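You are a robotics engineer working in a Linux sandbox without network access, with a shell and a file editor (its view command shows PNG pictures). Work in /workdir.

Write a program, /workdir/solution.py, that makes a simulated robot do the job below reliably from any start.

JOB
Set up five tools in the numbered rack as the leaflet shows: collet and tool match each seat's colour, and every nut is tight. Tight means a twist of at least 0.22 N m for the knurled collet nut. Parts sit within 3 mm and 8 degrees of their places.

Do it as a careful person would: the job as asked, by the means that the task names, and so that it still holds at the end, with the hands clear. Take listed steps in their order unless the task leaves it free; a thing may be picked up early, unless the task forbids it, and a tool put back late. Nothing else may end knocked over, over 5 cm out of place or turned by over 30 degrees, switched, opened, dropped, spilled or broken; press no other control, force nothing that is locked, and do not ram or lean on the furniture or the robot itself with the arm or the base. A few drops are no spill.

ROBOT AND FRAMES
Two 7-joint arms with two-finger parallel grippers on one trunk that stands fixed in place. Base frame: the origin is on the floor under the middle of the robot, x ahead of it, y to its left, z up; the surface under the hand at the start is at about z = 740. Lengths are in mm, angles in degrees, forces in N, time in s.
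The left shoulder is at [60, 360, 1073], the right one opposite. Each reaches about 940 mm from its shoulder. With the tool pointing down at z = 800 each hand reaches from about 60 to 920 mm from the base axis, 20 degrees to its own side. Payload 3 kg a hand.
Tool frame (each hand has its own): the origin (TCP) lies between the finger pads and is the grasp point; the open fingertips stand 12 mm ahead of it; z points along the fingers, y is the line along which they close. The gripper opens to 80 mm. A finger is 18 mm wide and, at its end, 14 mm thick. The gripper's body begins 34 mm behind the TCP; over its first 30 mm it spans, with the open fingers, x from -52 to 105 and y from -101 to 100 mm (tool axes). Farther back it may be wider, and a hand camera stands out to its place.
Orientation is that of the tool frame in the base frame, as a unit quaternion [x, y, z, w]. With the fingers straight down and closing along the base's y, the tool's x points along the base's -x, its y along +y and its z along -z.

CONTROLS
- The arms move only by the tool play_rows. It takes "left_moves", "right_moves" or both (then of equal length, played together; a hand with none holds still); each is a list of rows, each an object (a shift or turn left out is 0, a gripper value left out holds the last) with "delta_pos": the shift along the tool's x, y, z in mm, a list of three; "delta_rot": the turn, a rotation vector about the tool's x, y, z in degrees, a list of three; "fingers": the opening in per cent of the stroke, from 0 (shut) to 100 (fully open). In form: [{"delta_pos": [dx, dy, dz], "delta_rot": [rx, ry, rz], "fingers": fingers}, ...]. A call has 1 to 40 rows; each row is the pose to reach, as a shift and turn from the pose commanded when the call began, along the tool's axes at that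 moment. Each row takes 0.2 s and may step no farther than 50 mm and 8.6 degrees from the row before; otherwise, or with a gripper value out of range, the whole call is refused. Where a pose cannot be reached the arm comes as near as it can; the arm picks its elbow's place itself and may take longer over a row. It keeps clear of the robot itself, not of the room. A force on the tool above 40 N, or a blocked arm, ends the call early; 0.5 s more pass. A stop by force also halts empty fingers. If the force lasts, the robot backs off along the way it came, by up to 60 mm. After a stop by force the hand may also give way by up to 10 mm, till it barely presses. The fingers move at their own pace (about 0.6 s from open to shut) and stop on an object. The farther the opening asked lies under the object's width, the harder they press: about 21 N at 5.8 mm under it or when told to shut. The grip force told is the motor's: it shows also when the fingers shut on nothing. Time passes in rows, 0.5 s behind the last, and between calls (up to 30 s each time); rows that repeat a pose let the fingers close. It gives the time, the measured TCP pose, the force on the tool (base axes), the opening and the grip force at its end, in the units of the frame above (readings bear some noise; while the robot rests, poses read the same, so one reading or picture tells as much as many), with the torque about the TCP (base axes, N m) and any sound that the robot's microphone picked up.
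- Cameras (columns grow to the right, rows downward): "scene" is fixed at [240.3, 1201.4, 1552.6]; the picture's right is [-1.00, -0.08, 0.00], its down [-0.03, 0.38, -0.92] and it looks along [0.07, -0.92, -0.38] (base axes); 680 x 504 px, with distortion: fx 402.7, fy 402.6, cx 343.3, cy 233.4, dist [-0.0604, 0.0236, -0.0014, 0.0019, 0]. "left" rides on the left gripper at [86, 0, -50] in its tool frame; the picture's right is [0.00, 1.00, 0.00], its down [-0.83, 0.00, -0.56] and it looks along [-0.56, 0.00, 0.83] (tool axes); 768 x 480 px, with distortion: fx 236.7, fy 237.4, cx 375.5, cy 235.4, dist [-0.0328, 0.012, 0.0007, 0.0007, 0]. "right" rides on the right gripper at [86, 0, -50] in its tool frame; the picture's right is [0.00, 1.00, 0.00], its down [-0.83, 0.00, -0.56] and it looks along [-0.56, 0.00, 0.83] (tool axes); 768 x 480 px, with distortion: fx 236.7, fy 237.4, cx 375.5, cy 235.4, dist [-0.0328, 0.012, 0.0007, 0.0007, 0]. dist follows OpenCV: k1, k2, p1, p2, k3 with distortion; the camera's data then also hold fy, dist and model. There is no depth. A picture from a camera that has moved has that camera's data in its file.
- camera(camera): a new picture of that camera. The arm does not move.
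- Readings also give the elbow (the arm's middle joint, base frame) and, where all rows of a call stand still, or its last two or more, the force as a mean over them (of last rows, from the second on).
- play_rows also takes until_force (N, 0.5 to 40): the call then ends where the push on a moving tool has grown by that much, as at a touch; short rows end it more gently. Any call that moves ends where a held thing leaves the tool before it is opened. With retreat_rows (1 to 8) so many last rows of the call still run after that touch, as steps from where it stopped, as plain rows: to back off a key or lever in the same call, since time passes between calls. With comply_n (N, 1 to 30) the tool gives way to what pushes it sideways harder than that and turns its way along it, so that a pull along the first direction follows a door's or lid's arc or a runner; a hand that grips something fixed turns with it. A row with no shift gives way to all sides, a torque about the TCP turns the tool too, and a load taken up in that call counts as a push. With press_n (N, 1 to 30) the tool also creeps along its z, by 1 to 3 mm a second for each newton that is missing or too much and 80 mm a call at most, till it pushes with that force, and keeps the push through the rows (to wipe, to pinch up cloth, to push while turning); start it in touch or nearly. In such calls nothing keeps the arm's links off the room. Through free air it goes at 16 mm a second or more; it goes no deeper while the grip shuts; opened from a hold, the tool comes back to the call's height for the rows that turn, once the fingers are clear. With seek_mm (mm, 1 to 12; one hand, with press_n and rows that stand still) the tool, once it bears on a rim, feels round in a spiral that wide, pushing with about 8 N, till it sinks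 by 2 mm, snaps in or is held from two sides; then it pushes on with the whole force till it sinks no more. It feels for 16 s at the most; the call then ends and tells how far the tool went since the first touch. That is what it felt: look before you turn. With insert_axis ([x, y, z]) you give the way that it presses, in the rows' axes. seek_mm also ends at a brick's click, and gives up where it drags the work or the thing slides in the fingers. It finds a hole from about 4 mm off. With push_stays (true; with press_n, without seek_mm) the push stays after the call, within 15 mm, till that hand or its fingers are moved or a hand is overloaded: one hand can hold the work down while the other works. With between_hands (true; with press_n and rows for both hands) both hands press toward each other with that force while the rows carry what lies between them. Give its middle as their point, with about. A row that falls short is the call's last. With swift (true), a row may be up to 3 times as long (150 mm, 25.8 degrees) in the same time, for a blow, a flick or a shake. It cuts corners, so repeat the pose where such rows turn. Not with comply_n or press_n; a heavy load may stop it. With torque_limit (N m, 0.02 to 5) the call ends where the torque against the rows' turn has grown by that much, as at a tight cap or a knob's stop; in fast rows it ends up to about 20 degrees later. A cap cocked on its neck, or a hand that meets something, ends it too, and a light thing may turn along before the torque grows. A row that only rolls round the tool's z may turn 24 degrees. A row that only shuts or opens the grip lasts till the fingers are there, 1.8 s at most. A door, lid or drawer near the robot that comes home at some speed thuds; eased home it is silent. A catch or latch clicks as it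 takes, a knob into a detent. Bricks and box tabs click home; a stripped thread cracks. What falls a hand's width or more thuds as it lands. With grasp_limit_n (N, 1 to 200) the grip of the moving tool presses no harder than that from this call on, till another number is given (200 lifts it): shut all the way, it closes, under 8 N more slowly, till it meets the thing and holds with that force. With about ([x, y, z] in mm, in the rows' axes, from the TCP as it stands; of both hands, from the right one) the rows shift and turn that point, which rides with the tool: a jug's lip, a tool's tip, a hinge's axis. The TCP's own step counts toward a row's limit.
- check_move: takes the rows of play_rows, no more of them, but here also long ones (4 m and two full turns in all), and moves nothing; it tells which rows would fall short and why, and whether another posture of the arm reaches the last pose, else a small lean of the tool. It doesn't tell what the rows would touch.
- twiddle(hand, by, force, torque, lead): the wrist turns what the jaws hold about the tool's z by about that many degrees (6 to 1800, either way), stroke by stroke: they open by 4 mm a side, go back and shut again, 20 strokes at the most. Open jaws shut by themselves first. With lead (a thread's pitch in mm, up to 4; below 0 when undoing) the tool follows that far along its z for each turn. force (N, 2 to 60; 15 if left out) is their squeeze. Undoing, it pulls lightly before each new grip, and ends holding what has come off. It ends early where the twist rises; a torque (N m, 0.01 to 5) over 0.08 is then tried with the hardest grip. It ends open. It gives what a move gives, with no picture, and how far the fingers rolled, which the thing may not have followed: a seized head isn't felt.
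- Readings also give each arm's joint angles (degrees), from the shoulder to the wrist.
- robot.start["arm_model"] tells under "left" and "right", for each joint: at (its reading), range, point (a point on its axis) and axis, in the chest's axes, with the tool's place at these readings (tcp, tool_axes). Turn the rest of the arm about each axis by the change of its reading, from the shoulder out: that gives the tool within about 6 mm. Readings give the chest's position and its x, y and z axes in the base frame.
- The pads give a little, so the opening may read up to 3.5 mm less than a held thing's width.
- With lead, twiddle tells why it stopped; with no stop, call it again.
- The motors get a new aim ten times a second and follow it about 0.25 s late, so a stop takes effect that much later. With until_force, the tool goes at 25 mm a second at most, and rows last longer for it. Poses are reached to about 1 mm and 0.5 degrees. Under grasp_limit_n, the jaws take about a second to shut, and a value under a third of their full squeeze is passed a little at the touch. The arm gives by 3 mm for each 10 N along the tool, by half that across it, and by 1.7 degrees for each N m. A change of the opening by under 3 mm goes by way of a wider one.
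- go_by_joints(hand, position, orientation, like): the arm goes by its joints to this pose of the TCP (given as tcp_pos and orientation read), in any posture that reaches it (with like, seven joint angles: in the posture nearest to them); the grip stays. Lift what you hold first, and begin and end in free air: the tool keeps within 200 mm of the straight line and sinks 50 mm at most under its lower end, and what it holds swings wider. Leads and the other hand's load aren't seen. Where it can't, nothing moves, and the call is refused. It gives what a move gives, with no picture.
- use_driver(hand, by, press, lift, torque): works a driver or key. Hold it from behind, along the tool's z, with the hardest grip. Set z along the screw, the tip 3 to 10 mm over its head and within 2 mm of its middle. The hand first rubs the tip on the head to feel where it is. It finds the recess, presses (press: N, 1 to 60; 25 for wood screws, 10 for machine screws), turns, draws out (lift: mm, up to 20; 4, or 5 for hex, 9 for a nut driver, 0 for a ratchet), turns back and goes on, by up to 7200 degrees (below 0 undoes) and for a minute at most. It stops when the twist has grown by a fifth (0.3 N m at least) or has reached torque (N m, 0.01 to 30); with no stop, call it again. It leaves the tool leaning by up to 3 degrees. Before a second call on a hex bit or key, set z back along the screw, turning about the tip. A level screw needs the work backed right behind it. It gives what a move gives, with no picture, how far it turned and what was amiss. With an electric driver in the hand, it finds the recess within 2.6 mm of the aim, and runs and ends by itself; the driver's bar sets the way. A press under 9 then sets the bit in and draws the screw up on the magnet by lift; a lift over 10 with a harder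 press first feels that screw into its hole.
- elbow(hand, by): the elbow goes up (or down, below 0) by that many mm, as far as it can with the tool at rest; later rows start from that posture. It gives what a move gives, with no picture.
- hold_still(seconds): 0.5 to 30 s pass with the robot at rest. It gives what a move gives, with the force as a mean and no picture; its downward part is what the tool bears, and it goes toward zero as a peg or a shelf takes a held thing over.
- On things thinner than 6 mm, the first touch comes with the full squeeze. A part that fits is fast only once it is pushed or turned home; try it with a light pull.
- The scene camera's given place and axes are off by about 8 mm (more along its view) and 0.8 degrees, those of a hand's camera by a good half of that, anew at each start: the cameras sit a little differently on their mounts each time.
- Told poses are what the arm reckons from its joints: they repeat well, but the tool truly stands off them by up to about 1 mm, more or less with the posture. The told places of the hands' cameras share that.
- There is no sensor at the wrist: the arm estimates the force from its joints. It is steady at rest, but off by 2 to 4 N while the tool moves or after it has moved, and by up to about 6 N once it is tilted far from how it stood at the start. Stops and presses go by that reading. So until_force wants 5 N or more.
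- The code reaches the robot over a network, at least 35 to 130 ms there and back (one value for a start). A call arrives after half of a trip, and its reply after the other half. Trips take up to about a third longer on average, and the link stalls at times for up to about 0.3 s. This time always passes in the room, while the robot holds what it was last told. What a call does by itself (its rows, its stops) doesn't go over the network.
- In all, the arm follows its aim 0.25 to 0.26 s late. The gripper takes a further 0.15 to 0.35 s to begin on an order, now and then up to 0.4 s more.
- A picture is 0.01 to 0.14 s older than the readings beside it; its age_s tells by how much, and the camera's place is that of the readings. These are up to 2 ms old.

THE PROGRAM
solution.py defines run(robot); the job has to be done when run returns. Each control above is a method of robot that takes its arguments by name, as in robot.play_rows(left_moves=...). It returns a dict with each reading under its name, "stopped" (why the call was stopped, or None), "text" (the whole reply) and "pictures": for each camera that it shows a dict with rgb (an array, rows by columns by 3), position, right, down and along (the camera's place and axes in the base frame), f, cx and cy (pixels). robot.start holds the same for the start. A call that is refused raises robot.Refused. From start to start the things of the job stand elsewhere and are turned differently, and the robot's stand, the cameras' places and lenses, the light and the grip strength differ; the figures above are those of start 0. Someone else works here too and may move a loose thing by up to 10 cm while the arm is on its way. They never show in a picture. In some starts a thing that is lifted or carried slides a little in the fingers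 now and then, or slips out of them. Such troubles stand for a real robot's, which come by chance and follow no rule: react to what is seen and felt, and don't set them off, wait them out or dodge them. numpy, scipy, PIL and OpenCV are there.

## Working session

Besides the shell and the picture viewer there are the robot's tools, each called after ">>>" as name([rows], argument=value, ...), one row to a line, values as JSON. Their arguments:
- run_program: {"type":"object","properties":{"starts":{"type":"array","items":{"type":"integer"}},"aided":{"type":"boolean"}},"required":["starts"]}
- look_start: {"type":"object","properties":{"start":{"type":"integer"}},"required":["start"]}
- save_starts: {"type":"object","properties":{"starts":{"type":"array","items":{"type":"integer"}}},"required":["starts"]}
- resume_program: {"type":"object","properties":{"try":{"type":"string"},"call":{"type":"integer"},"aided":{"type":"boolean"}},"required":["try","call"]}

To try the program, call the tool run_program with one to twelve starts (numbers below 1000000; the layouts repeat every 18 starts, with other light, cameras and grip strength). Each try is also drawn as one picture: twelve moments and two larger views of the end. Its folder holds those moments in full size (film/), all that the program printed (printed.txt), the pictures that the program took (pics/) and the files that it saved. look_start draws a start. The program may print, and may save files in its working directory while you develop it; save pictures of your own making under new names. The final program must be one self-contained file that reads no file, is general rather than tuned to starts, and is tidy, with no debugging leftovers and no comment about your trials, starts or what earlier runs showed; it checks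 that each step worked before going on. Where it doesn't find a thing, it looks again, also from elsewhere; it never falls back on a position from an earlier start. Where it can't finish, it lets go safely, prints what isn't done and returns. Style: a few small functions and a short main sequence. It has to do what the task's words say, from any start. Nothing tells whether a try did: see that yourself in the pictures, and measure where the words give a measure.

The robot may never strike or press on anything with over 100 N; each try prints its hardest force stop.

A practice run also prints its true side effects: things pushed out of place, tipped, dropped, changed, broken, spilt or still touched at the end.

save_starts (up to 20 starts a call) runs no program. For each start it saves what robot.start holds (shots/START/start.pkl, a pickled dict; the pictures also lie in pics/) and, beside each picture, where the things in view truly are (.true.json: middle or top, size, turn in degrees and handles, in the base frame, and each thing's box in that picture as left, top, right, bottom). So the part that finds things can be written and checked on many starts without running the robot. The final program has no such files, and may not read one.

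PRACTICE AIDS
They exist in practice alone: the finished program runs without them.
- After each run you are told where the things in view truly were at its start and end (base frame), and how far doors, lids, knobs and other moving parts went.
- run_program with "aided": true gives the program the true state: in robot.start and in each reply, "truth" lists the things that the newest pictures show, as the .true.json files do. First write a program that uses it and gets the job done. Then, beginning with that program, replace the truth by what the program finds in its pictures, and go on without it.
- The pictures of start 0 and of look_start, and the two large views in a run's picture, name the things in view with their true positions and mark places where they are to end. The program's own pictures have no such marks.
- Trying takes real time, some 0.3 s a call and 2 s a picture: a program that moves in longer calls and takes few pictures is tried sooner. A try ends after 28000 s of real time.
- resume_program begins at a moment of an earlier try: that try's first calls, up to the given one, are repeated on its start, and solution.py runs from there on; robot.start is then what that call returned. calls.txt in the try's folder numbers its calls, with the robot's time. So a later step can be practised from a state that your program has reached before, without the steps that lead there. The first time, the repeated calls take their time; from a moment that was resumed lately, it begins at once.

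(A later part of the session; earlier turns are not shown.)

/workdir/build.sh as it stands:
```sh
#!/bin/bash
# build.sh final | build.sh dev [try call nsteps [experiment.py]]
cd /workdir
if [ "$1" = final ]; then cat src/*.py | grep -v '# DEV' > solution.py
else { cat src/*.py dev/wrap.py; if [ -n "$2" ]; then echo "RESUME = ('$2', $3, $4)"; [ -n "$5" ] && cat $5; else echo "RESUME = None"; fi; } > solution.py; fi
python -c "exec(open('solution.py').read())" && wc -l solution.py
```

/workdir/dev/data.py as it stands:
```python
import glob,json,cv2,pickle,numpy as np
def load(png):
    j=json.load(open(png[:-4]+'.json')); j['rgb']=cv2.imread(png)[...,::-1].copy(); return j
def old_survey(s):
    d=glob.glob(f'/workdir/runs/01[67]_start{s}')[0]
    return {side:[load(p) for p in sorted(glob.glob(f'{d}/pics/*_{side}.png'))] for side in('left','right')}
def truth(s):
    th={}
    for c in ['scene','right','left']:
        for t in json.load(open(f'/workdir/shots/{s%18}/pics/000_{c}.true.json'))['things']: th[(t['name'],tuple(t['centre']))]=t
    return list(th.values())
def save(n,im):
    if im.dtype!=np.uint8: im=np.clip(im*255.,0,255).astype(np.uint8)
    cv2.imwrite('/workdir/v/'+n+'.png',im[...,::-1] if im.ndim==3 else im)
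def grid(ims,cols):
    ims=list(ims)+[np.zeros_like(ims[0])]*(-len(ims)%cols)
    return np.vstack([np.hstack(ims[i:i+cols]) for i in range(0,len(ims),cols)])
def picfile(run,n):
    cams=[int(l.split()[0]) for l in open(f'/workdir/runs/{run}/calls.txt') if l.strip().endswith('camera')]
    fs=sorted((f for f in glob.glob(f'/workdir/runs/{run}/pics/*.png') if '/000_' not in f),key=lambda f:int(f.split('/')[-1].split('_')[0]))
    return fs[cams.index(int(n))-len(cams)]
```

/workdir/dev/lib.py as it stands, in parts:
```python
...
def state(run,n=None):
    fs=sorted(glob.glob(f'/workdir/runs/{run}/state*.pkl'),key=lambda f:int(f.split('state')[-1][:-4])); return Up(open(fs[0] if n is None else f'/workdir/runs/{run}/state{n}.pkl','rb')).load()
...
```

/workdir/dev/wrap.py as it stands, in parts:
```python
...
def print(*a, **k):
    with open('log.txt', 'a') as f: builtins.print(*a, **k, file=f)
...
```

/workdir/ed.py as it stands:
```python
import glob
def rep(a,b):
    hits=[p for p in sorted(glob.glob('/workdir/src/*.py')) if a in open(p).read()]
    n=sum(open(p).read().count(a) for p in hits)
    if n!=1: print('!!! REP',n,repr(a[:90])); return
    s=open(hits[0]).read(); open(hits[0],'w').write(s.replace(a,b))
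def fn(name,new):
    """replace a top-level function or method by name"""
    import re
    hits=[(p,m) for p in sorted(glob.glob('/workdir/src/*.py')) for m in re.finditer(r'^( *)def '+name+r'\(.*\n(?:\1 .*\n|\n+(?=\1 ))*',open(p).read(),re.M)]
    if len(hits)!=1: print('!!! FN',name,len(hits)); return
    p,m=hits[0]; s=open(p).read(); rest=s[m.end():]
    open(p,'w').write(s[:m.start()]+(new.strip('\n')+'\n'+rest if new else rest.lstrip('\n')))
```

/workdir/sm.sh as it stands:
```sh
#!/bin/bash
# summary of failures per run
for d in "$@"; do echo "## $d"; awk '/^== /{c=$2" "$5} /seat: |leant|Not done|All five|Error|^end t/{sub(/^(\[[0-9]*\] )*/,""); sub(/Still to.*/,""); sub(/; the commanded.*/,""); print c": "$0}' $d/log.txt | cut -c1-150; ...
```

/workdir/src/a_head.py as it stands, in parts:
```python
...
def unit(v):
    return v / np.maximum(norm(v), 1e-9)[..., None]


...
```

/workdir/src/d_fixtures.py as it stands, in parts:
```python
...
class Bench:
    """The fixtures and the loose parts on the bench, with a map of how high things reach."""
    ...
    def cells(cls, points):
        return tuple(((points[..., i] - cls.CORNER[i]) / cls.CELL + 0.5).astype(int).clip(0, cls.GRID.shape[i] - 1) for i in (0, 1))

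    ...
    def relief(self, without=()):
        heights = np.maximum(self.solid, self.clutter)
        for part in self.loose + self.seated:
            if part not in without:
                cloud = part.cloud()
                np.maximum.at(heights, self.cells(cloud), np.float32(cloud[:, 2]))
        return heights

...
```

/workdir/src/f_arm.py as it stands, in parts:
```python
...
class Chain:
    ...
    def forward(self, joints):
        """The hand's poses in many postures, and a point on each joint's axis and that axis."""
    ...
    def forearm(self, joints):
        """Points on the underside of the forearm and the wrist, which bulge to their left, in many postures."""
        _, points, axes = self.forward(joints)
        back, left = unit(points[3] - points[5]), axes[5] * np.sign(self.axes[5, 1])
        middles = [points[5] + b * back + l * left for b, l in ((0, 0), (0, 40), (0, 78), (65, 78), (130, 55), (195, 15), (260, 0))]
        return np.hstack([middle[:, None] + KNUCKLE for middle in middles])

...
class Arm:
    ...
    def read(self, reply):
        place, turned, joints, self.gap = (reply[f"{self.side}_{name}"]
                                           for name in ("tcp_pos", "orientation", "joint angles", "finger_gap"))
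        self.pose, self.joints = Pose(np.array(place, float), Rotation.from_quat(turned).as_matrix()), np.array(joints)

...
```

```bash
cd /workdir && cat dev/wrap.py dev/lib.py && ./sm.sh runs/025_* && ls runs/025_start36 | head -30
```

```text
import pickle, time, traceback, glob
import builtins
def print(*a, **k):
    with open('log.txt', 'a') as f: builtins.print(*a, **k, file=f)
np.set_printoptions(suppress=True, precision=2, linewidth=220)
def LEAN(h): return np.degrees(np.arctan2(h.axis[0], -h.axis[2]))
def TRUE(arm, part):
    words = part.shape.name.split()
    c = [t for t in arm.robot.truth or [] if words[0] in t['name'] and (len(words) == 1 or ('collet' in t['name']) == (words[1] == 'collet'))]
    if not c: return ''
    t = min(c, key=lambda t: norm(np.array(t['centre']) - part.middle)); e = part.middle - t['centre']
    return f"| err {e.round(1)} tilt {t.get('tilt')}" if norm(e) < 60 else '| far'
class Proxy:
    def __init__(s, robot, n=0): s.r, s.n, s.start, s.Refused, s.truth, s.t = robot, n, robot.start, robot.Refused, None, 0
    def __getattr__(s, name):
        def call(**kw):
            s.n += 1; r = getattr(s.r, name)(**kw); s.t = r.get('t', s.t)
            if name == 'camera': s.truth = r.get('truth'); print(f'[{s.n}]', end=' ')
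            else: s.last = r
            x = {k: str(v)[:90] for k, v in r.items() if k not in ('t', 'text', 'pictures', 'truth', 'chest position', 'chest axes', 'taken', 'head pan, tilt', 'stops so far', 'hardest press of base, trunk or arm so far') and not k.startswith(('left_', 'right_', 'stopped in')) and 'joints allow' not in k and v is not None}
            if (x and not ('torque_limit' in kw)) or name == 'go_by_joints': print(f'  !! [{s.n}] {name}', x)
            return r
        return call
class Pk(pickle.Pickler):
    def persistent_id(s, o):
        if isinstance(o, Shape): return 'S' + o.name
        if isinstance(o, Proxy): return 'R'
        if isinstance(o, type) and globals().get(o.__name__) is o: return 'C' + o.__name__
def CHECKPOINT(step, arms, bench, seat, colour):
    r = arms[0].robot; print(f'\n== {step.__name__} {colour} call {r.n} t {r.t:.0f} real {time.time() - T0:.0f}')
    with open(f'state{r.n}.pkl', 'wb') as f: Pk(f).dump((step.__name__, arms, bench, colour))
real_run = run
def run(robot):
    global T0, survey, persist
    T0 = time.time(); r = Proxy(robot)
    try:
        if 'arm_model' in robot.start and not RESUME: return real_run(r)
        class Up(pickle.Unpickler):
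            def persistent_load(s, i): return r if i == 'R' else globals()[i[1:]] if i[0] == 'C' else next(x for x in SHAPES if x.name == i[1:])
        r.n = RESUME[1]; name, arms, bench, colour = Up(open(f'/workdir/runs/{RESUME[0]}/state{r.n}.pkl', 'rb')).load()
        bench.__dict__.setdefault('fumbles', []); [a.__dict__.setdefault('eye', CAMERA) for a in arms]
        todo = [(s, seat, c) for s in (fit_holder, fit_collet, fit_tool, fit_nut) for seat, c in reversed(list(zip(bench.rack.at(SEATS), SHANKS)))]
        k = [(s.__name__, c) for s, _, c in todo].index((name, colour))
        if 'EXPERIMENT' in globals(): return EXPERIMENT(arms, bench, todo[k:])
        for s, seat, c in todo[k:k + RESUME[2]]: persist(s, arms, bench, seat, c)
    except Exception: print(traceback.format_exc()[-1500:])
    finally: print(f'end t {r.t:.0f} real {time.time() - T0:.0f} cpu {time.process_time():.0f}')
import glob,sys,time
sys.path.insert(0,'/workdir/dev')
from data import *
for _f in sorted(glob.glob('/workdir/src/*.py')): exec(compile(open(_f).read(),_f,'exec'))
np.set_printoptions(suppress=True,precision=2,linewidth=200)
def cal(s): return pickle.load(open(f'/workdir/dev/cal/{s}.pkl','rb'))
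def sviews(s):
    S=old_survey(s); c=cal(s); return [View(p,*c[side][:2]) for side in S for p in S[side]]
def tpart(t):
    n=t['name'].split(); sh=HOLDER if 'holder' in n else NUT if 'nut' in n else COLLETS[n[0]] if 'collet' in n else TOOLS[n[0]]
    return Part(sh,np.array(t['centre']),turn(Z,t['yaw'])@turn(Y,t['tilt'])@Z)
def overlay(v,p,size=240,mm=None,dots=True):
    mm=mm or norm(p.shape.cloud).max()*1.6; c=v.pixels(p.middle); r=np.abs(v.pixels(p.middle+mm*v.axes.T[:2])-c).max(); k=size/2/r
    im=cv2.warpAffine(np.exp(v.log),np.array([[k,0,size/2-k*c[0]],[0,k,size/2-k*c[1]]]),(size,size),flags=cv2.INTER_CUBIC); im=np.uint8(np.clip(im,0,1)**.8*255)
    s=v.eye-p.middle; e=p.shape.sketches[2][int(round(np.degrees(np.arccos(np.clip(unit(s)@p.axis,-1,1)))/6))]
    if dots:
      for u in (v.pixels(p.middle+e@frames(p.axis,s))-c)*k+size/2: cv2.circle(im,(int(round(u[0])),int(round(u[1]))),1,(0,255,255),-1)
    cv2.putText(im,f'{likeness(p.shape,[v],p.middle[None],p.axis[None])[0]:.2f}',(2,14),0,.5,(255,0,255),1); return im
import re
class Up(pickle.Unpickler):
    def persistent_load(s,i): return None if i=='R' else globals()[i[1:]] if i[0]=='C' else next(x for x in SHAPES if x.name==i[1:])
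def state(run,n=None):
    fs=sorted(glob.glob(f'/workdir/runs/{run}/state*.pkl'),key=lambda f:int(f.split('state')[-1][:-4])); return Up(open(fs[0] if n is None else f'/workdir/runs/{run}/state{n}.pkl','rb')).load()
def armat(run,n,gap):
    f=picfile(run,n); pic=load(f); arm=state(run)[1]['right' in f]; s0=load(f'/workdir/runs/{run}/pics/000_{arm.side}.png')
    C=np.array([pic[a] for a in('right','down','along')]).T; C0=np.array([s0[a] for a in('right','down','along')]).T; T=arm.chain.tool
    R=C@C0.T@T.axes; arm.pose=Pose(pic['position']-R@((s0['position']-T.place)@T.axes),R); arm.gap=gap; pic["gripper"]=[arm.pose.at(p) for p in (np.array([[20,0,-30]]),*fingers(gap))]; arm.picture=lambda:pic; return arm
def holds(run,kind):
    f=f'/workdir/runs/{run}/'; txt=open(f+'log.txt' if glob.glob(f+'log.txt') else f+'printed.txt').read()
    for m in re.finditer(r'hold (\w+ ?\w*?) \d.*gap ([\d.]+) .*tilt (\d+)',txt):
        if kind in m[1]: yield re.findall(r'(?<!! )\[(\d+)\] ',txt[:m.start()])[-1],next(s for s in SHAPES if s.name==m[1]),float(m[2]),int(m[3])
def LEAN(h): return np.degrees(np.arctan2(h.axis[0], -h.axis[2]))
def TRUE(*a): return ''
def rviews(run,upto=None,first=0):
    _,arms,bench,_=state(run); upto=upto or min(int(f.split('state')[-1][:-4]) for f in glob.glob(f'/workdir/runs/{run}/state*.pkl'))
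    cams=[n for l in open(f'/workdir/runs/{run}/calls.txt') if l.strip().endswith('camera') and first<=(n:=int(l.split()[0]))<=upto]
    return [View(load(f),a.mount,a.gain) for n in cams for f in [picfile(run,n)] for a in [arms['right' in f]]],arms,bench
def why(arms,B,p,ways):
    relief=B.relief([p]); reliefs = [grown(relief, margin) + np.where(relief > TABLE, rise, min(rise, 1.5)) for margin, rise in ((12, 3), (6, 3), (4, 2), (2, 1))]
    for g in ways:
        P=hand_poses(g.held,p); c=crowding(P,g.width+11,reliefs); ok=c<np.inf; d=depth_into(reliefs[-1],P.at(np.vstack([PALM,*fingers(g.width+11)]))); i=d.argmin()
        pts=P[i].at(np.vstack([PALM,*fingers(g.width+11)])); w=pts[(reliefs[-1][Bench.cells(pts)]-pts[:,2]).argmax()]
        print(g.width,f'lean {LEAN(g.held):.0f} depth {d.min():.0f} at {w.round()} z{P.axes[i,:,2]}',c[ok],*([a.chain.solve(P[ok]+l*Z)[1] for a in arms for l in(0,60)] if ok.any() else []))
## runs/025_start36
fit_holder 213:   !! [219] play_rows {'the left forearm leant on something, up to 26 N': ''}
fit_holder 213:   !! [220] play_rows {'stopped': 'stopped in row 3 (left hand): the arm was blocked (forearm on something outside); the comm', 'the le
fit_holder 213:   !! [221] play_rows {'the left forearm leant on something, up to 24 N': '', 'hardest press of base, trunk or arm so far': '35 N', 'st
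fit_holder 213: red seat: the hand met something on its way to the holder
fit_holder 221:   !! [222] play_rows {'the left forearm leant on something, up to 24 N': '', 'hardest press of base, trunk or arm so far': '35 N', 'st
fit_holder 221:   !! [228] play_rows {'the left forearm leant on something, up to 22 N': '', 'hardest press of base, trunk or arm so far': '35 N', 'st
fit_holder 221:   !! [229] play_rows {'stopped': 'stopped in row 3 (left hand): the arm was blocked (forearm on something outside); the comm', 'the le
fit_holder 221:   !! [230] play_rows {'the left forearm leant on something, up to 24 N': '', 'hardest press of base, trunk or arm so far': '42 N', 'st
fit_holder 221: red seat: the hand met something on its way to the holder
fit_holder 230:   !! [231] play_rows {'the left forearm leant on something, up to 25 N': '', 'hardest press of base, trunk or arm so far': '42 N', 'st
fit_holder 230:   !! [232] play_rows {'the left forearm leant on something, up to 6 N': '', 'hardest press of base, trunk or arm so far': '42 N', 'sto
fit_collet 308: blue seat: the fingers did not get hold of the blue collet
fit_collet 318: blue seat: the blue collet is not in its place
fit_collet 352: blue seat: no hand can get at the blue collet
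fit_collet 360: blue seat: no hand can get at the blue collet
fit_collet 397: blue seat: the hand met something on its way to the blue collet
fit_collet 397: Not done: the hand met something on its way to the blue collet. 
fit_collet 397: end t 716 real 739 cpu 90
## runs/025_start42
fit_holder 54: white seat: the holder does not go in
fit_holder 218: white seat: the holder slipped out of the fingers
fit_holder 232: white seat: the holder is not in its seat
fit_holder 321: white seat: the holder is not in its seat
fit_holder 483: white seat: the holder is not in its seat
fit_holder 483: Not done: the holder is not in its seat. 
fit_holder 483: end t 883 real 960 cpu 67
## runs/025_start46
fit_holder 88: blue seat: the holder slipped out of the fingers
fit_holder 143: green seat: the holder slipped out of the fingers
fit_holder 157: green seat: the holder slipped out of the fingers
fit_holder 287: red seat: the holder slipped out of the fingers
fit_collet 380: blue seat: the blue collet slipped out of the fingers
fit_collet 393: blue seat: no hand can get at the blue collet
fit_collet 401: blue seat: no hand can get at the blue collet
fit_collet 409: blue seat: no hand can get at the blue collet
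fit_collet 417: blue seat: no hand can get at the blue collet
fit_collet 417: Not done: no hand can get at the blue collet. 
fit_collet 417: end t 713 real 745 cpu 95
## runs/025_start48
fit_holder 54: white seat: right hand out of reach, approached as far as the arm can
fit_nut 656: yellow seat: the nut does not come home tight
fit_nut 743: yellow seat: the nut does not come home tight
fit_nut 835: red seat: the nut does not come home tight
fit_nut 921: red seat: the nut does not come home tight
fit_nut 989: All five tools are set up and their nuts are tight.
fit_nut 989: end t 1597 real 1530 cpu 93
## runs/025_start49
fit_holder 95: blue seat: the fingers did not get hold of the holder
fit_holder 243: red seat: no hand can get at the holder
fit_holder 243: red seat: no hand can get at the holder
fit_holder 251: red seat: the fingers did not get hold of the holder
fit_holder 269: red seat: no hand can get at the holder
fit_holder 281: red seat: the holder is not where it was seen
fit_holder 281: Not done: the holder is not where it was seen. 
fit_holder 281: end t 539 real 540 cpu 90
## runs/025_start52
fit_tool 389: white seat: the white tool is not in its place
fit_tool 415: white seat: no hand can get at the white tool
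fit_tool 423: white seat: no hand can get at the white tool
fit_tool 436: white seat: the white tool is not where it was seen
fit_tool 450: white seat: no hand can get at the white tool
fit_tool 450: Not done: no hand can get at the white tool. 
fit_tool 450: end t 822 real 867 cpu 117
calls.txt
film
film.png
log.txt
pics
printed.txt
solution.py
state109.pkl
state159.pkl
state213.pkl
state221.pkl
state230.pkl
state282.pkl
state308.pkl
state318.pkl
state352.pkl
state360.pkl
state397.pkl
state54.pkl
state89.pkl
```

```bash
cd /workdir && grep -n -i "leant" -r runs/025_start36/*.txt | cut -c1-400; grep -rl "leant" runs/*/ --include=*.txt | head -20
```

```text
runs/025_start36/log.txt:85:  !! [219] play_rows {'the left forearm leant on something, up to 26 N': ''}
runs/025_start36/log.txt:86:  !! [220] play_rows {'stopped': 'stopped in row 3 (left hand): the arm was blocked (forearm on something outside); the comm', 'the left forearm leant on something, up to 41 N': '', 'hardest press of base, trunk or arm so far': '35 N', 'stops so far': '1'}
runs/025_start36/log.txt:87:  !! [221] play_rows {'the left forearm leant on something, up to 24 N': '', 'hardest press of base, trunk or arm so far': '35 N', 'stops so far': '1'}
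runs/025_start36/log.txt:91:  !! [222] play_rows {'the left forearm leant on something, up to 24 N': '', 'hardest press of base, trunk or arm so far': '35 N', 'stops so far': '1'}
runs/025_start36/log.txt:96:  !! [228] play_rows {'the left forearm leant on something, up to 22 N': '', 'hardest press of base, trunk or arm so far': '35 N', 'stops so far': '1'}
runs/025_start36/log.txt:97:  !! [229] play_rows {'stopped': 'stopped in row 3 (left hand): the arm was blocked (forearm on something outside); the comm', 'the left forearm leant on something, up to 43 N': '', 'hardest press of base, trunk or arm so far': '42 N', 'stops so far': '2'}
runs/025_start36/log.txt:98:  !! [230] play_rows {'the left forearm leant on something, up to 24 N': '', 'hardest press of base, trunk or arm so far': '42 N', 'stops so far': '2'}
runs/025_start36/log.txt:102:  !! [231] play_rows {'the left forearm leant on something, up to 25 N': '', 'hardest press of base, trunk or arm so far': '42 N', 'stops so far': '2'}
runs/025_start36/log.txt:103:  !! [232] play_rows {'the left forearm leant on something, up to 6 N': '', 'hardest press of base, trunk or arm so far': '42 N', 'stops so far': '2'}
runs/025_start36/log.txt
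```

```bash
cd /workdir && sed -n 80,110p runs/025_start36/log.txt | cut -c1-220; sed -n 212,235p runs/025_start36/calls.txt; ls runs/025_start36/film; ls runs/025_start36/pics | awk -F_ '$1>205 && $1<240' | grep png | tr '\n' ' '
```

```text
[209] rise holder -2.2 0.59 | err [-0.7  0.1  0. ] tilt 0
[211] [213] second look [ 0.08  0.35 -1.43] [-0.02 -0.01  1.  ] 0.54

== fit_holder red call 213 t 402 real 429
[215] [217] inspect holder [771.63 362.92 760.45] [0.96 0.05 0.27] 0.68 moved [ 0.78  1.23 -0.23] | err [-1.4  1.9 -0.5] tilt 75
  !! [219] play_rows {'the left forearm leant on something, up to 26 N': ''}
  !! [220] play_rows {'stopped': 'stopped in row 3 (left hand): the arm was blocked (forearm on something outside); the comm', 'the left forearm leant on something, up to 41 N': '', 'hardest press of base, trunk or arm s
  !! [221] play_rows {'the left forearm leant on something, up to 24 N': '', 'hardest press of base, trunk or arm so far': '35 N', 'stops so far': '1'}
red seat: the hand met something on its way to the holder

== fit_holder red call 221 t 419 real 445
  !! [222] play_rows {'the left forearm leant on something, up to 24 N': '', 'hardest press of base, trunk or arm so far': '35 N', 'stops so far': '1'}
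  !! [223] play_rows {'hardest press of base, trunk or arm so far': '35 N', 'stops so far': '1'}
[224]   !! [225] play_rows {'hardest press of base, trunk or arm so far': '35 N', 'stops so far': '1'}
[226] inspect holder [771.53 363.1  760.41] [0.96 0.04 0.27] 0.69 moved [-0.1   0.18 -0.04] | err [-1.5  2.1 -0.6] tilt 75
  !! [227] play_rows {'hardest press of base, trunk or arm so far': '35 N', 'stops so far': '1'}
  !! [228] play_rows {'the left forearm leant on something, up to 22 N': '', 'hardest press of base, trunk or arm so far': '35 N', 'stops so far': '1'}
  !! [229] play_rows {'stopped': 'stopped in row 3 (left hand): the arm was blocked (forearm on something outside); the comm', 'the left forearm leant on something, up to 43 N': '', 'hardest press of base, trunk or arm s
  !! [230] play_rows {'the left forearm leant on something, up to 24 N': '', 'hardest press of base, trunk or arm so far': '42 N', 'stops so far': '2'}
red seat: the hand met something on its way to the holder

== fit_holder red call 230 t 434 real 460
  !! [231] play_rows {'the left forearm leant on something, up to 25 N': '', 'hardest press of base, trunk or arm so far': '42 N', 'stops so far': '2'}
  !! [232] play_rows {'the left forearm leant on something, up to 6 N': '', 'hardest press of base, trunk or arm so far': '42 N', 'stops so far': '2'}
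[233]   !! [234] play_rows {'hardest press of base, trunk or arm so far': '42 N', 'stops so far': '2'}
[235] inspect holder [771.62 362.88 760.46] [0.96 0.04 0.26] 0.68 moved [ 0.08 -0.22  0.04] | err [-1.4  1.9 -0.5] tilt 75
  !! [236] play_rows {'hardest press of base, trunk or arm so far': '42 N', 'stops so far': '2'}
  !! [237] play_rows {'hardest press of base, trunk or arm so far': '42 N', 'stops so far': '2'}
  !! [238] play_rows {'hardest press of base, trunk or arm so far': '42 N', 'stops so far': '2'}
  !! [239] play_rows {'hardest press of base, trunk or arm so far': '42 N', 'stops so far': '2'}
take holder left width 18 gap 18.0 lean 0 cost 15.8 off [-0.59  0.42 -0.14] q [ 20.3  57.7 -15.5  77.9 -33.9  54.3 -45.8]
212 401.9 s play_rows
213 402.0 s camera
214 411.1 s play_rows
215 411.2 s camera
216 412.7 s play_rows
217 412.8 s camera
218 415.6 s play_rows
219 417.2 s play_rows
220 418.3 s play_rows
221 419.4 s play_rows
222 423.0 s play_rows
223 425.4 s play_rows
224 425.5 s camera
225 427.0 s play_rows
226 427.0 s camera
227 430.1 s play_rows
228 431.8 s play_rows
229 432.9 s play_rows
230 434.1 s play_rows
231 437.8 s play_rows
232 440.2 s play_rows
233 440.3 s camera
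234 441.8 s play_rows
235 441.9 s camera
00_0s.png
01_28s.png
02_55s.png
03_91s.png
04_134s.png
05_173s.png
06_238s.png
07_308s.png
08_383s.png
09_489s.png
10_604s.png
11_716s.png
208_left.png 211_left.png 216_left.png 219_left.png 222_left.png 227_left.png 229_left.png 231_left.png 234_left.png 
```

```bash
cd /workdir && cat > dev/t1.py <<'EOF'
exec(open('/workdir/dev/lib.py').read())
for n in (221,230):
    _,arms,B,_=state('025_start36',n); a=arms[0]
    print(a.joints,a.pose.place,a.pose.axes[:,2])
    P,pts,ax=a.chain.forward(a.joints[None]); print(np.array(pts)[:,0]); print(np.array(ax)[:,0])
    fa=a.chain.forearm(a.joints[None]); rel=B.relief(); d=rel[Bench.cells(fa)]-fa[...,2]; print(d.max(), fa[0][d[0].argmax()])
    print(B.info,B.rack)
EOF
python dev/t1.py; grep -i -E "block|leaflet|rack|stand" runs/025_start36/printed.txt | head
```

```text
[ 28.   64.6 -21.7  66.2 -38.4  74.8 -41.1] [778.8 338.1 823.5] [-0.    0.86 -0.51]
[[  59.86  360.32 1073.  ]
 [  59.86  360.32 1073.  ]
 [ 311.92  226.43 1208.54]
 [ 355.33  237.89 1139.3 ]
 [ 706.29  184.65  971.19]
 [ 706.29  184.65  971.19]
 [ 779.12  252.32  874.66]]
[[ 0.    0.   -1.  ]
 [ 0.47  0.88  0.  ]
 [-0.8   0.42 -0.43]
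 [ 0.3   0.89  0.33]
 [-0.8   0.04  0.59]
 [ 0.55  0.43  0.72]
 [ 0.   -0.86  0.51]]
-118.77664050212388 [666.37 196.37 930.78]
[np.float64(0.7118507660925388), Fixture(top=array([ 705., -125.,  758.]), yaw=np.float64(-2.220446049250313e-16)), np.float64(0.6248805373907089), Fixture(top=array([694. , 461.5, 812. ]), yaw=np.float64(-2.220446049250313e-16)), np.float64(1.6955252205953002), Fixture(top=array([878. , 250.5, 740. ]), yaw=np.float64(-2.3000000000000003))] Fixture(top=array([629.44, 150.14, 812.  ]), yaw=np.float64(0.09980860395549966))
[ 27.8  64.  -21.2  67.1 -39.2  74.4 -40.9] [777.9 338.3 824.3] [ 0.    0.86 -0.51]
[[  59.86  360.32 1073.  ]
 [  59.86  360.32 1073.  ]
 [ 311.12  227.98 1211.52]
 [ 354.91  238.61 1142.4 ]
 [ 704.69  185.85  971.68]
 [ 704.69  185.85  971.68]
 [ 777.62  252.92  874.8 ]]
[[ 0.    0.   -1.  ]
 [ 0.47  0.88  0.  ]
 [-0.8   0.42 -0.44]
 [ 0.29  0.9   0.33]
 [-0.8   0.04  0.6 ]
 [ 0.56  0.42  0.71]
 [-0.   -0.86  0.51]]
-119.27171476548506 [664.77 197.58 931.27]
[np.float64(0.7118507660925388), Fixture(top=array([ 705., -125.,  758.]), yaw=np.float64(-2.220446049250313e-16)), np.float64(0.6248805373907089), Fixture(top=array([694. , 461.5, 812. ]), yaw=np.float64(-2.220446049250313e-16)), np.float64(1.6955252205953002), Fixture(top=array([878. , 250.5, 740. ]), yaw=np.float64(-2.3000000000000003))] Fixture(top=array([629.44, 150.14, 812.  ]), yaw=np.float64(0.09980860395549966))
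```

```bash
cd /workdir && python - <<'EOF'
import cv2
im=cv2.imread('runs/025_start36/film/00_0s.png'); print(im.shape)
s=cv2.imread('start0/pics/000_scene.png'); print(s.shape)
a=cv2.resize(s,None,fx=1.5,fy=1.5,interpolation=cv2.INTER_CUBIC)
b=cv2.resize(im,(int(im.shape[1]*a.shape[0]/im.shape[0]),a.shape[0]))
import numpy as np
cv2.imwrite('v/a.png',np.hstack([a,b]))
EOF
```

```text
(400, 640, 3)
(504, 680, 3)
```

View /workdir/v/a.png

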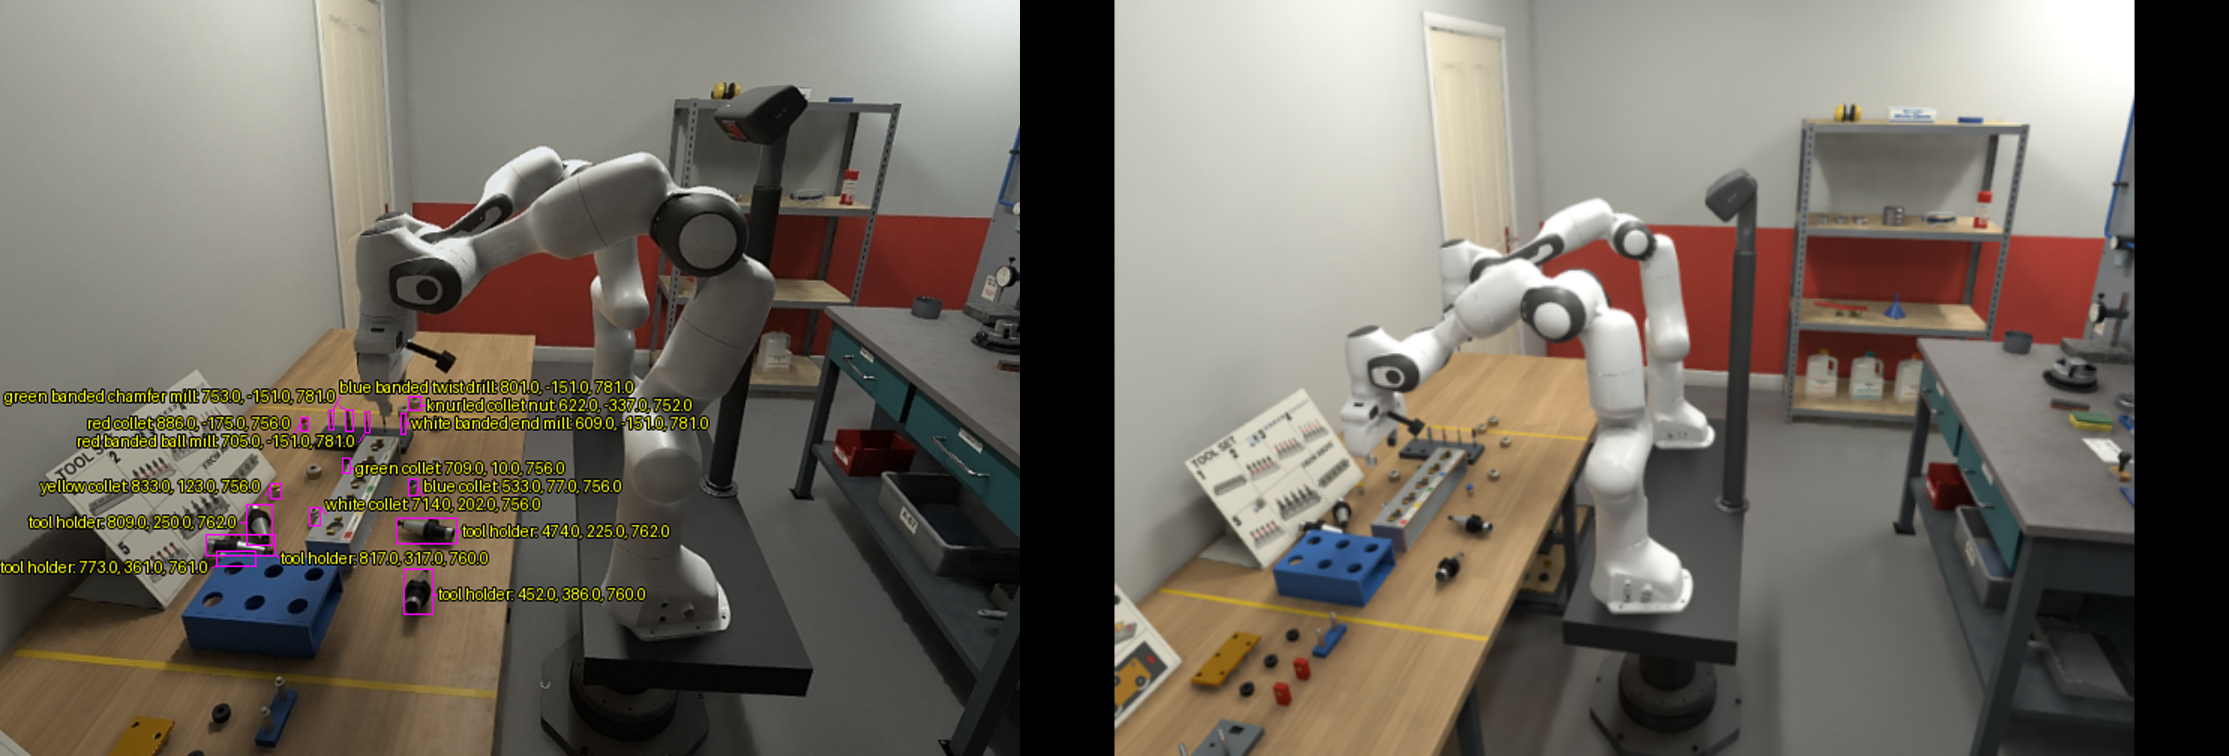

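```bash
cd /workdir && python - <<'EOF'
from ed import *
rep('''which bulge to their left, in many postures."""''','''which bulge toward the other arm, in many postures."""''')
rep('''        back, left = unit(points[3] - points[5]), axes[5] * np.sign(self.axes[5, 1])
        middles = [points[5] + b * back + l * left for b, l in''','''        back, inward = unit(points[3] - points[5]), axes[5] * -np.sign(self.axes[5, 1] * self.points[0, 1])
        middles = [points[5] + b * back + i * inward for b, i in''')
EOF
python dev/t1.py | grep -E "^-?[0-9]"
```

```text
6.57220831083464 [640.52 151.45 861.93]
5.864530730655474 [638.37 153.03 862.64]
```

```bash
cd /workdir && ./build.sh dev
```

```text
1443 solution.py
```

>>> run_program(starts=[54,60,64,67,70,55], aided=true)

```text
start 54: the program ran to its end; ended at 631 s after 351 calls; force stops 0; side effects: none; picture: runs/026_start54/film.png
truly, at the start (base frame, mm): tool holder middle [452.0, 386.0, 760.0], turned 91.0 degrees; red collet middle [886.0, -175.0, 756.0], turned -80.0 degrees; red banded ball mill middle [705.0, -151.0, 781.0], turned -90.0 degrees; tool holder middle [474.0, 225.0, 762.0], turned 168.0 degrees; yellow collet middle [833.0, 123.0, 756.0], turned 91.0 degrees; yellow banded spot drill middle [657.0, -151.0, 781.0], turned -90.0 degrees; tool holder middle [773.0, 361.0, 761.0], turned 79.0 degrees; green collet middle [709.0, 10.0, 756.0], turned -137.0 degrees; green banded chamfer mill middle [753.0, -151.0, 781.0], turned -90.0 degrees; tool holder middle [817.0, 317.0, 760.0], turned 13.0 degrees; blue collet middle [533.0, 77.0, 756.0], turned -172.0 degrees; blue banded twist drill middle [801.0, -151.0, 781.0], turned -90.0 degrees; tool holder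 middle [809.0, 250.0, 762.0], turned -53.0 degrees; white collet middle [714.0, 202.0, 756.0], turned -123.0 degrees; white banded end mill middle [609.0, -151.0, 781.0], turned -90.0 degrees; knurled collet nut middle [622.0, -337.0, 752.0], turned 80.0 degrees
truly, at the end (base frame, mm): tool holder middle [630.0, 2.0, 807.0], turned 90.0 degrees; red collet middle [886.0, -175.0, 756.0], turned -80.0 degrees; red banded ball mill middle [705.0, -151.0, 781.0], turned -90.0 degrees; tool holder middle [630.0, 76.0, 807.0], turned -91.0 degrees; yellow collet middle [833.0, 123.0, 756.0], turned 91.0 degrees; yellow banded spot drill middle [657.0, -151.0, 781.0], turned -90.0 degrees; tool holder middle [629.0, 224.0, 807.0], turned 90.0 degrees; green collet middle [709.0, 10.0, 756.0], turned -137.0 degrees; green banded chamfer mill middle [753.0, -151.0, 781.0], turned -90.0 degrees; tool holder middle [630.0, 298.0, 807.0], turned -90.0 degrees; blue collet middle [564.0, 61.0, 749.0], turned -132.0 degrees; blue banded twist drill middle [801.0, -151.0, 781.0], turned -90.0 degrees; tool holder middle [630.0, 150.0, 807.0], turned -89.0 degrees; white collet middle [630.0, 2.0, 862.0], turned -123.0 degrees; white banded end mill middle [609.0, -151.0, 781.0], turned -90.0 degrees; knurled collet nut middle [622.0, -337.0, 752.0], turned 80.0 degrees

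start 60: the program ran to its end; ended at 1402 s after 740 calls; force stops 0; side effects: none; picture: runs/026_start60/film.png
truly, at the start (base frame, mm): tool holder middle [773.0, 189.0, 760.0], turned 104.0 degrees; red collet middle [663.0, -321.0, 756.0], turned -51.0 degrees; red banded ball mill middle [705.0, -201.0, 781.0], turned -90.0 degrees; tool holder middle [743.0, 299.0, 762.0], turned 172.0 degrees; yellow collet middle [555.0, -83.0, 756.0], turned 4.0 degrees; yellow banded spot drill middle [657.0, -201.0, 781.0], turned -90.0 degrees; tool holder middle [545.0, 307.0, 762.0], turned 12.0 degrees; green collet middle [700.0, 10.0, 756.0], turned -41.0 degrees; green banded chamfer mill middle [753.0, -201.0, 781.0], turned -90.0 degrees; tool holder middle [790.0, 106.0, 762.0], turned -143.0 degrees; blue collet middle [542.0, -286.0, 756.0], turned 135.0 degrees; blue banded twist drill middle [801.0, -201.0, 781.0], turned -90.0 degrees; tool holder middle [886.0, 338.0, 761.0], turned -120.0 degrees; white collet middle [577.0, -404.0, 756.0], turned 130.0 degrees; white banded end mill middle [609.0, -201.0, 781.0], turned -90.0 degrees; knurled collet nut middle [376.0, -201.0, 752.0], turned 34.0 degrees
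truly, at the end (base frame, mm): tool holder middle [630.0, -48.0, 807.0], turned -92.0 degrees; red collet middle [630.0, 247.0, 862.0], turned -22.0 degrees; red banded ball mill middle [630.0, 247.0, 883.0], turned -63.0 degrees; tool holder middle [630.0, 100.0, 807.0], turned 88.0 degrees; yellow collet middle [630.0, 174.0, 862.0], turned 1.0 degrees; yellow banded spot drill middle [630.0, 173.0, 883.0], turned -90.0 degrees; tool holder middle [630.0, 174.0, 807.0], turned -92.0 degrees; green banded chamfer mill middle [630.0, 100.0, 883.0], turned -91.0 degrees; tool holder middle [630.0, 26.0, 807.0], turned -92.0 degrees; blue collet middle [630.0, 26.0, 862.0], turned 136.0 degrees; blue banded twist drill middle [630.0, 26.0, 883.0], turned -81.0 degrees; tool holder middle [630.0, 248.0, 807.0], turned -92.0 degrees; white banded end mill middle [630.0, -49.0, 883.0], turned -94.0 degrees; knurled collet nut middle [630.0, 26.0, 870.0], turned 13.0 degrees; knurled collet nut middle [630.0, 248.0, 870.0], turned 108.0 degrees; knurled collet nut middle [630.0, -48.0, 870.0], turned 144.0 degrees

start 64: the program ran to its end; ended at 1304 s after 684 calls; force stops 0; side effects: none; picture: runs/026_start64/film.png
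truly, at the start (base frame, mm): tool holder middle [669.0, 119.0, 760.0], turned -100.0 degrees; red collet middle [732.0, 139.0, 756.0], turned -55.0 degrees; red banded ball mill middle [655.0, -251.0, 781.0], turned -90.0 degrees; tool holder middle [618.0, 260.0, 802.0], turned -60.0 degrees; yellow collet middle [693.0, -65.0, 756.0], turned 171.0 degrees; yellow banded spot drill middle [607.0, -251.0, 781.0], turned -90.0 degrees; tool holder middle [415.0, 338.0, 762.0], turned 150.0 degrees; green collet middle [790.0, -83.0, 756.0], turned -107.0 degrees; green banded chamfer mill middle [703.0, -251.0, 781.0], turned -90.0 degrees; tool holder middle [384.0, 198.0, 762.0], turned 15.0 degrees; blue collet middle [397.0, 7.0, 756.0], turned 172.0 degrees; blue banded twist drill middle [751.0, -251.0, 781.0], turned -90.0 degrees; tool holder middle [829.0, 438.0, 762.0], turned -43.0 degrees; white collet middle [840.0, -275.0, 756.0], turned -136.0 degrees; white banded end mill middle [559.0, -251.0, 781.0], turned -90.0 degrees; knurled collet nut middle [500.0, -311.0, 752.0], turned -63.0 degrees
truly, at the end (base frame, mm): tool holder middle [580.0, 123.0, 807.0], turned -92.0 degrees; red collet middle [580.0, 197.0, 862.0], turned -58.0 degrees; red banded ball mill middle [580.0, 197.0, 883.0], turned -92.0 degrees; tool holder middle [580.0, -99.0, 807.0], turned -92.0 degrees; yellow collet middle [580.0, 123.0, 862.0], turned 168.0 degrees; yellow banded spot drill middle [580.0, 123.0, 883.0], turned -93.0 degrees; tool holder middle [580.0, 50.0, 807.0], turned 88.0 degrees; green collet middle [580.0, 49.0, 862.0], turned -111.0 degrees; green banded chamfer mill middle [580.0, 49.0, 883.0], turned -93.0 degrees; tool holder middle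 [580.0, -25.0, 807.0], turned 88.0 degrees; blue collet middle [580.0, -25.0, 862.0], turned 171.0 degrees; blue banded twist drill middle [580.0, -25.0, 883.0], turned -93.0 degrees; tool holder middle [580.0, 198.0, 807.0], turned -92.0 degrees; white collet middle [580.0, -99.0, 862.0], turned -122.0 degrees; white banded end mill middle [580.0, -99.0, 883.0], turned -91.0 degrees; knurled collet nut middle [580.0, -99.0, 870.0], turned -84.0 degrees

start 67: the program ran to its end; ended at 642 s after 353 calls; force stops 0; side effects: none; picture: runs/026_start67/film.png
truly, at the start (base frame, mm): tool holder middle [684.0, 302.0, 760.0], turned 0.0 degrees; red collet middle [722.0, 80.0, 756.0], turned 77.0 degrees; red banded ball mill middle [655.0, -201.0, 781.0], turned -90.0 degrees; tool holder middle [868.0, 418.0, 762.0], turned 44.0 degrees; yellow collet middle [725.0, -60.0, 756.0], turned 134.0 degrees; yellow banded spot drill middle [607.0, -201.0, 781.0], turned -90.0 degrees; tool holder middle [373.0, 350.0, 762.0], turned -9.0 degrees; green collet middle [501.0, 90.0, 756.0], turned 67.0 degrees; green banded chamfer mill middle [703.0, -201.0, 781.0], turned -90.0 degrees; tool holder middle [711.0, 211.0, 762.0], turned -168.0 degrees; blue collet middle [494.0, -16.0, 756.0], turned 130.0 degrees; blue banded twist drill middle [751.0, -201.0, 781.0], turned -90.0 degrees; tool holder middle [483.0, 279.0, 762.0], turned 93.0 degrees; white collet middle [524.0, -224.0, 756.0], turned 159.0 degrees; white banded end mill middle [559.0, -201.0, 781.0], turned -90.0 degrees; knurled collet nut middle [835.0, -211.0, 752.0], turned -95.0 degrees
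truly, at the end (base frame, mm): tool holder middle [580.0, 26.0, 807.0], turned 90.0 degrees; red collet middle [722.0, 80.0, 756.0], turned 77.0 degrees; red banded ball mill middle [655.0, -201.0, 781.0], turned -90.0 degrees; tool holder middle [850.0, 269.0, 762.0], turned 76.0 degrees; yellow collet middle [725.0, -60.0, 756.0], turned 134.0 degrees; yellow banded spot drill middle [607.0, -201.0, 781.0], turned -90.0 degrees; tool holder middle [580.0, -48.0, 807.0], turned -90.0 degrees; green collet middle [501.0, 90.0, 756.0], turned 67.0 degrees; green banded chamfer mill middle [703.0, -201.0, 781.0], turned -90.0 degrees; tool holder middle [580.0, 101.0, 807.0], turned -89.0 degrees; blue collet middle [494.0, -16.0, 756.0], turned 130.0 degrees; tool holder middle [580.0, 174.0, 807.0], turned 92.0 degrees; white collet middle [524.0, -224.0, 756.0], turned 159.0 degrees; white banded end mill middle [559.0, -201.0, 781.0], turned -90.0 degrees; knurled collet nut middle [835.0, -211.0, 752.0], turned -95.0 degrees; knurled collet nut middle [426.0, -58.0, 752.0], turned 49.0 degrees

start 70: the program ran to its end; ended at 1344 s after 703 calls; force stops 0; side effects: none; picture: runs/026_start70/film.png
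truly, at the start (base frame, mm): tool holder middle [680.0, 341.0, 761.0], turned -141.0 degrees; red collet middle [661.0, 95.0, 756.0], turned 136.0 degrees; red banded ball mill middle [655.0, -151.0, 781.0], turned -90.0 degrees; tool holder middle [482.0, 119.0, 762.0], turned -171.0 degrees; yellow collet middle [666.0, 28.0, 756.0], turned 110.0 degrees; yellow banded spot drill middle [607.0, -151.0, 781.0], turned -90.0 degrees; tool holder middle [462.0, 334.0, 762.0], turned 94.0 degrees; green collet middle [605.0, -207.0, 756.0], turned -142.0 degrees; green banded chamfer mill middle [703.0, -151.0, 781.0], turned -90.0 degrees; tool holder middle [735.0, 228.0, 762.0], turned -31.0 degrees; blue collet middle [357.0, -82.0, 756.0], turned -157.0 degrees; blue banded twist drill middle [751.0, -151.0, 781.0], turned -90.0 degrees; tool holder middle [841.0, 497.0, 762.0], turned 19.0 degrees; white collet middle [793.0, -125.0, 756.0], turned -49.0 degrees; white banded end mill middle [559.0, -151.0, 781.0], turned -90.0 degrees; knurled collet nut middle [426.0, -40.0, 752.0], turned 100.0 degrees
truly, at the end (base frame, mm): tool holder middle [580.0, 298.0, 807.0], turned 88.0 degrees; red collet middle [580.0, 298.0, 862.0], turned 137.0 degrees; red banded ball mill middle [580.0, 297.0, 883.0], turned -93.0 degrees; tool holder middle [580.0, 2.0, 807.0], turned -92.0 degrees; yellow collet middle [580.0, 224.0, 862.0], turned 109.0 degrees; yellow banded spot drill middle [580.0, 224.0, 883.0], turned -93.0 degrees; tool holder middle [580.0, 150.0, 807.0], turned 88.0 degrees; green banded chamfer mill middle [580.0, 149.0, 883.0], turned -91.0 degrees; tool holder middle [580.0, 76.0, 807.0], turned 88.0 degrees; blue banded twist drill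 middle [580.0, 76.0, 883.0], turned -87.0 degrees; tool holder middle [580.0, 224.0, 807.0], turned 88.0 degrees; white banded end mill middle [580.0, 2.0, 883.0], turned -90.0 degrees; knurled collet nut middle [580.0, 2.0, 870.0], turned 75.0 degrees; knurled collet nut middle [580.0, 224.0, 870.0], turned 111.0 degrees; knurled collet nut middle [580.0, 150.0, 870.0], turned -79.0 degrees; knurled collet nut middle [580.0, 76.0, 870.0], turned 69.0 degrees

start 55: the program ran to its end; ended at 1378 s after 720 calls; force stops 0; side effects: none; picture: runs/026_start55/film.png
truly, at the start (base frame, mm): tool holder middle [900.0, 268.0, 760.0], turned 113.0 degrees; red collet middle [861.0, -409.0, 756.0], turned -35.0 degrees; red banded ball mill middle [655.0, -351.0, 781.0], turned -90.0 degrees; tool holder middle [730.0, 152.0, 762.0], turned -176.0 degrees; yellow collet middle [443.0, -63.0, 756.0], turned -57.0 degrees; yellow banded spot drill middle [607.0, -351.0, 781.0], turned -90.0 degrees; tool holder middle [743.0, 6.0, 762.0], turned 69.0 degrees; green collet middle [909.0, -414.0, 756.0], turned -154.0 degrees; green banded chamfer mill middle [703.0, -351.0, 781.0], turned -90.0 degrees; tool holder middle [696.0, 393.0, 762.0], turned 36.0 degrees; blue collet middle [676.0, -112.0, 756.0], turned -65.0 degrees; blue banded twist drill middle [751.0, -351.0, 781.0], turned -90.0 degrees; tool holder middle [455.0, 232.0, 762.0], turned 83.0 degrees; white collet middle [766.0, -493.0, 756.0], turned 24.0 degrees; white banded end mill middle [559.0, -351.0, 781.0], turned -90.0 degrees; knurled collet nut middle [667.0, -434.0, 752.0], turned 103.0 degrees
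truly, at the end (base frame, mm): tool holder middle [580.0, -198.0, 807.0], turned -92.0 degrees; red banded ball mill middle [580.0, 98.0, 883.0], turned -92.0 degrees; tool holder middle [580.0, 98.0, 807.0], turned 88.0 degrees; yellow banded spot drill middle [579.0, 25.0, 883.0], turned -91.0 degrees; tool holder middle [580.0, -50.0, 807.0], turned 88.0 degrees; green banded chamfer mill middle [580.0, -51.0, 883.0], turned -90.0 degrees; tool holder middle [580.0, -124.0, 807.0], turned -92.0 degrees; blue banded twist drill middle [580.0, -125.0, 883.0], turned -89.0 degrees; tool holder middle [580.0, 24.0, 807.0], turned 88.0 degrees; white banded end mill middle [580.0, -198.0, 883.0], turned -90.0 degrees; knurled collet nut middle [580.0, -198.0, 870.0], turned 123.0 degrees; knurled collet nut middle [580.0, -50.0, 870.0], turned -175.0 degrees; knurled collet nut middle [580.0, 24.0, 870.0], turned -114.0 degrees; knurled collet nut middle [580.0, -124.0, 870.0], turned 105.0 degrees; knurled collet nut middle [580.0, 98.0, 870.0], turned 53.0 degrees; pillar middle [555.0, 464.0, 772.0], turned -90.0 degrees
```

```bash
cd /workdir && ./sm.sh runs/026_*
```

```text
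## runs/026_start54
fit_holder 85: blue seat: the holder slipped out of the fingers
fit_collet 281: blue seat: the blue collet slipped out of the fingers
fit_collet 293: blue seat: no hand can get at the blue collet
fit_collet 301: blue seat: no hand can get at the blue collet
fit_collet 309: blue seat: no hand can get at the blue collet
fit_collet 317: blue seat: no hand can get at the blue collet
fit_collet 325: blue seat: no hand can get at the blue collet
fit_collet 333: blue seat: no hand can get at the blue collet
fit_collet 341: blue seat: no hand can get at the blue collet
fit_collet 341: Not done: no hand can get at the blue collet. 
fit_collet 341: end t 631 real 748 cpu 82
## runs/026_start55
fit_holder 54: white seat: left hand out of reach, approached as far as the arm can
fit_collet 349: red seat: the red collet is not where it was seen
fit_nut 669: All five tools are set up and their nuts are tight.
fit_nut 669: end t 1378 real 1596 cpu 82
## runs/026_start60
fit_collet 290: blue seat: the fingers did not get hold of the blue collet
fit_collet 368: red seat: right hand out of reach, approached as far as the arm can
fit_tool 474: red seat: right hand out of reach, approached as far as the arm can
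fit_nut 689: All five tools are set up and their nuts are tight.
fit_nut 689: end t 1402 real 1584 cpu 87
## runs/026_start64
fit_nut 634: All five tools are set up and their nuts are tight.
fit_nut 634: end t 1304 real 1495 cpu 76
## runs/026_start67
fit_holder 133: green seat: the holder slipped out of the fingers
fit_holder 243: red seat: the holder slipped out of the fingers
fit_holder 257: red seat: no hand can get at the holder
fit_holder 294: red seat: no hand can get at the holder
fit_holder 303: red seat: no hand can get at the holder
fit_holder 311: red seat: no hand can get at the holder
fit_holder 319: red seat: no hand can get at the holder
fit_holder 327: red seat: the holder is not where it was seen
fit_holder 339: red seat: the holder is not where it was seen
fit_holder 339: Not done: the holder is not where it was seen. 
fit_holder 339: end t 642 real 790 cpu 107
## runs/026_start70
fit_nut 654: All five tools are set up and their nuts are tight.
fit_nut 654: end t 1344 real 1502 cpu 81
```

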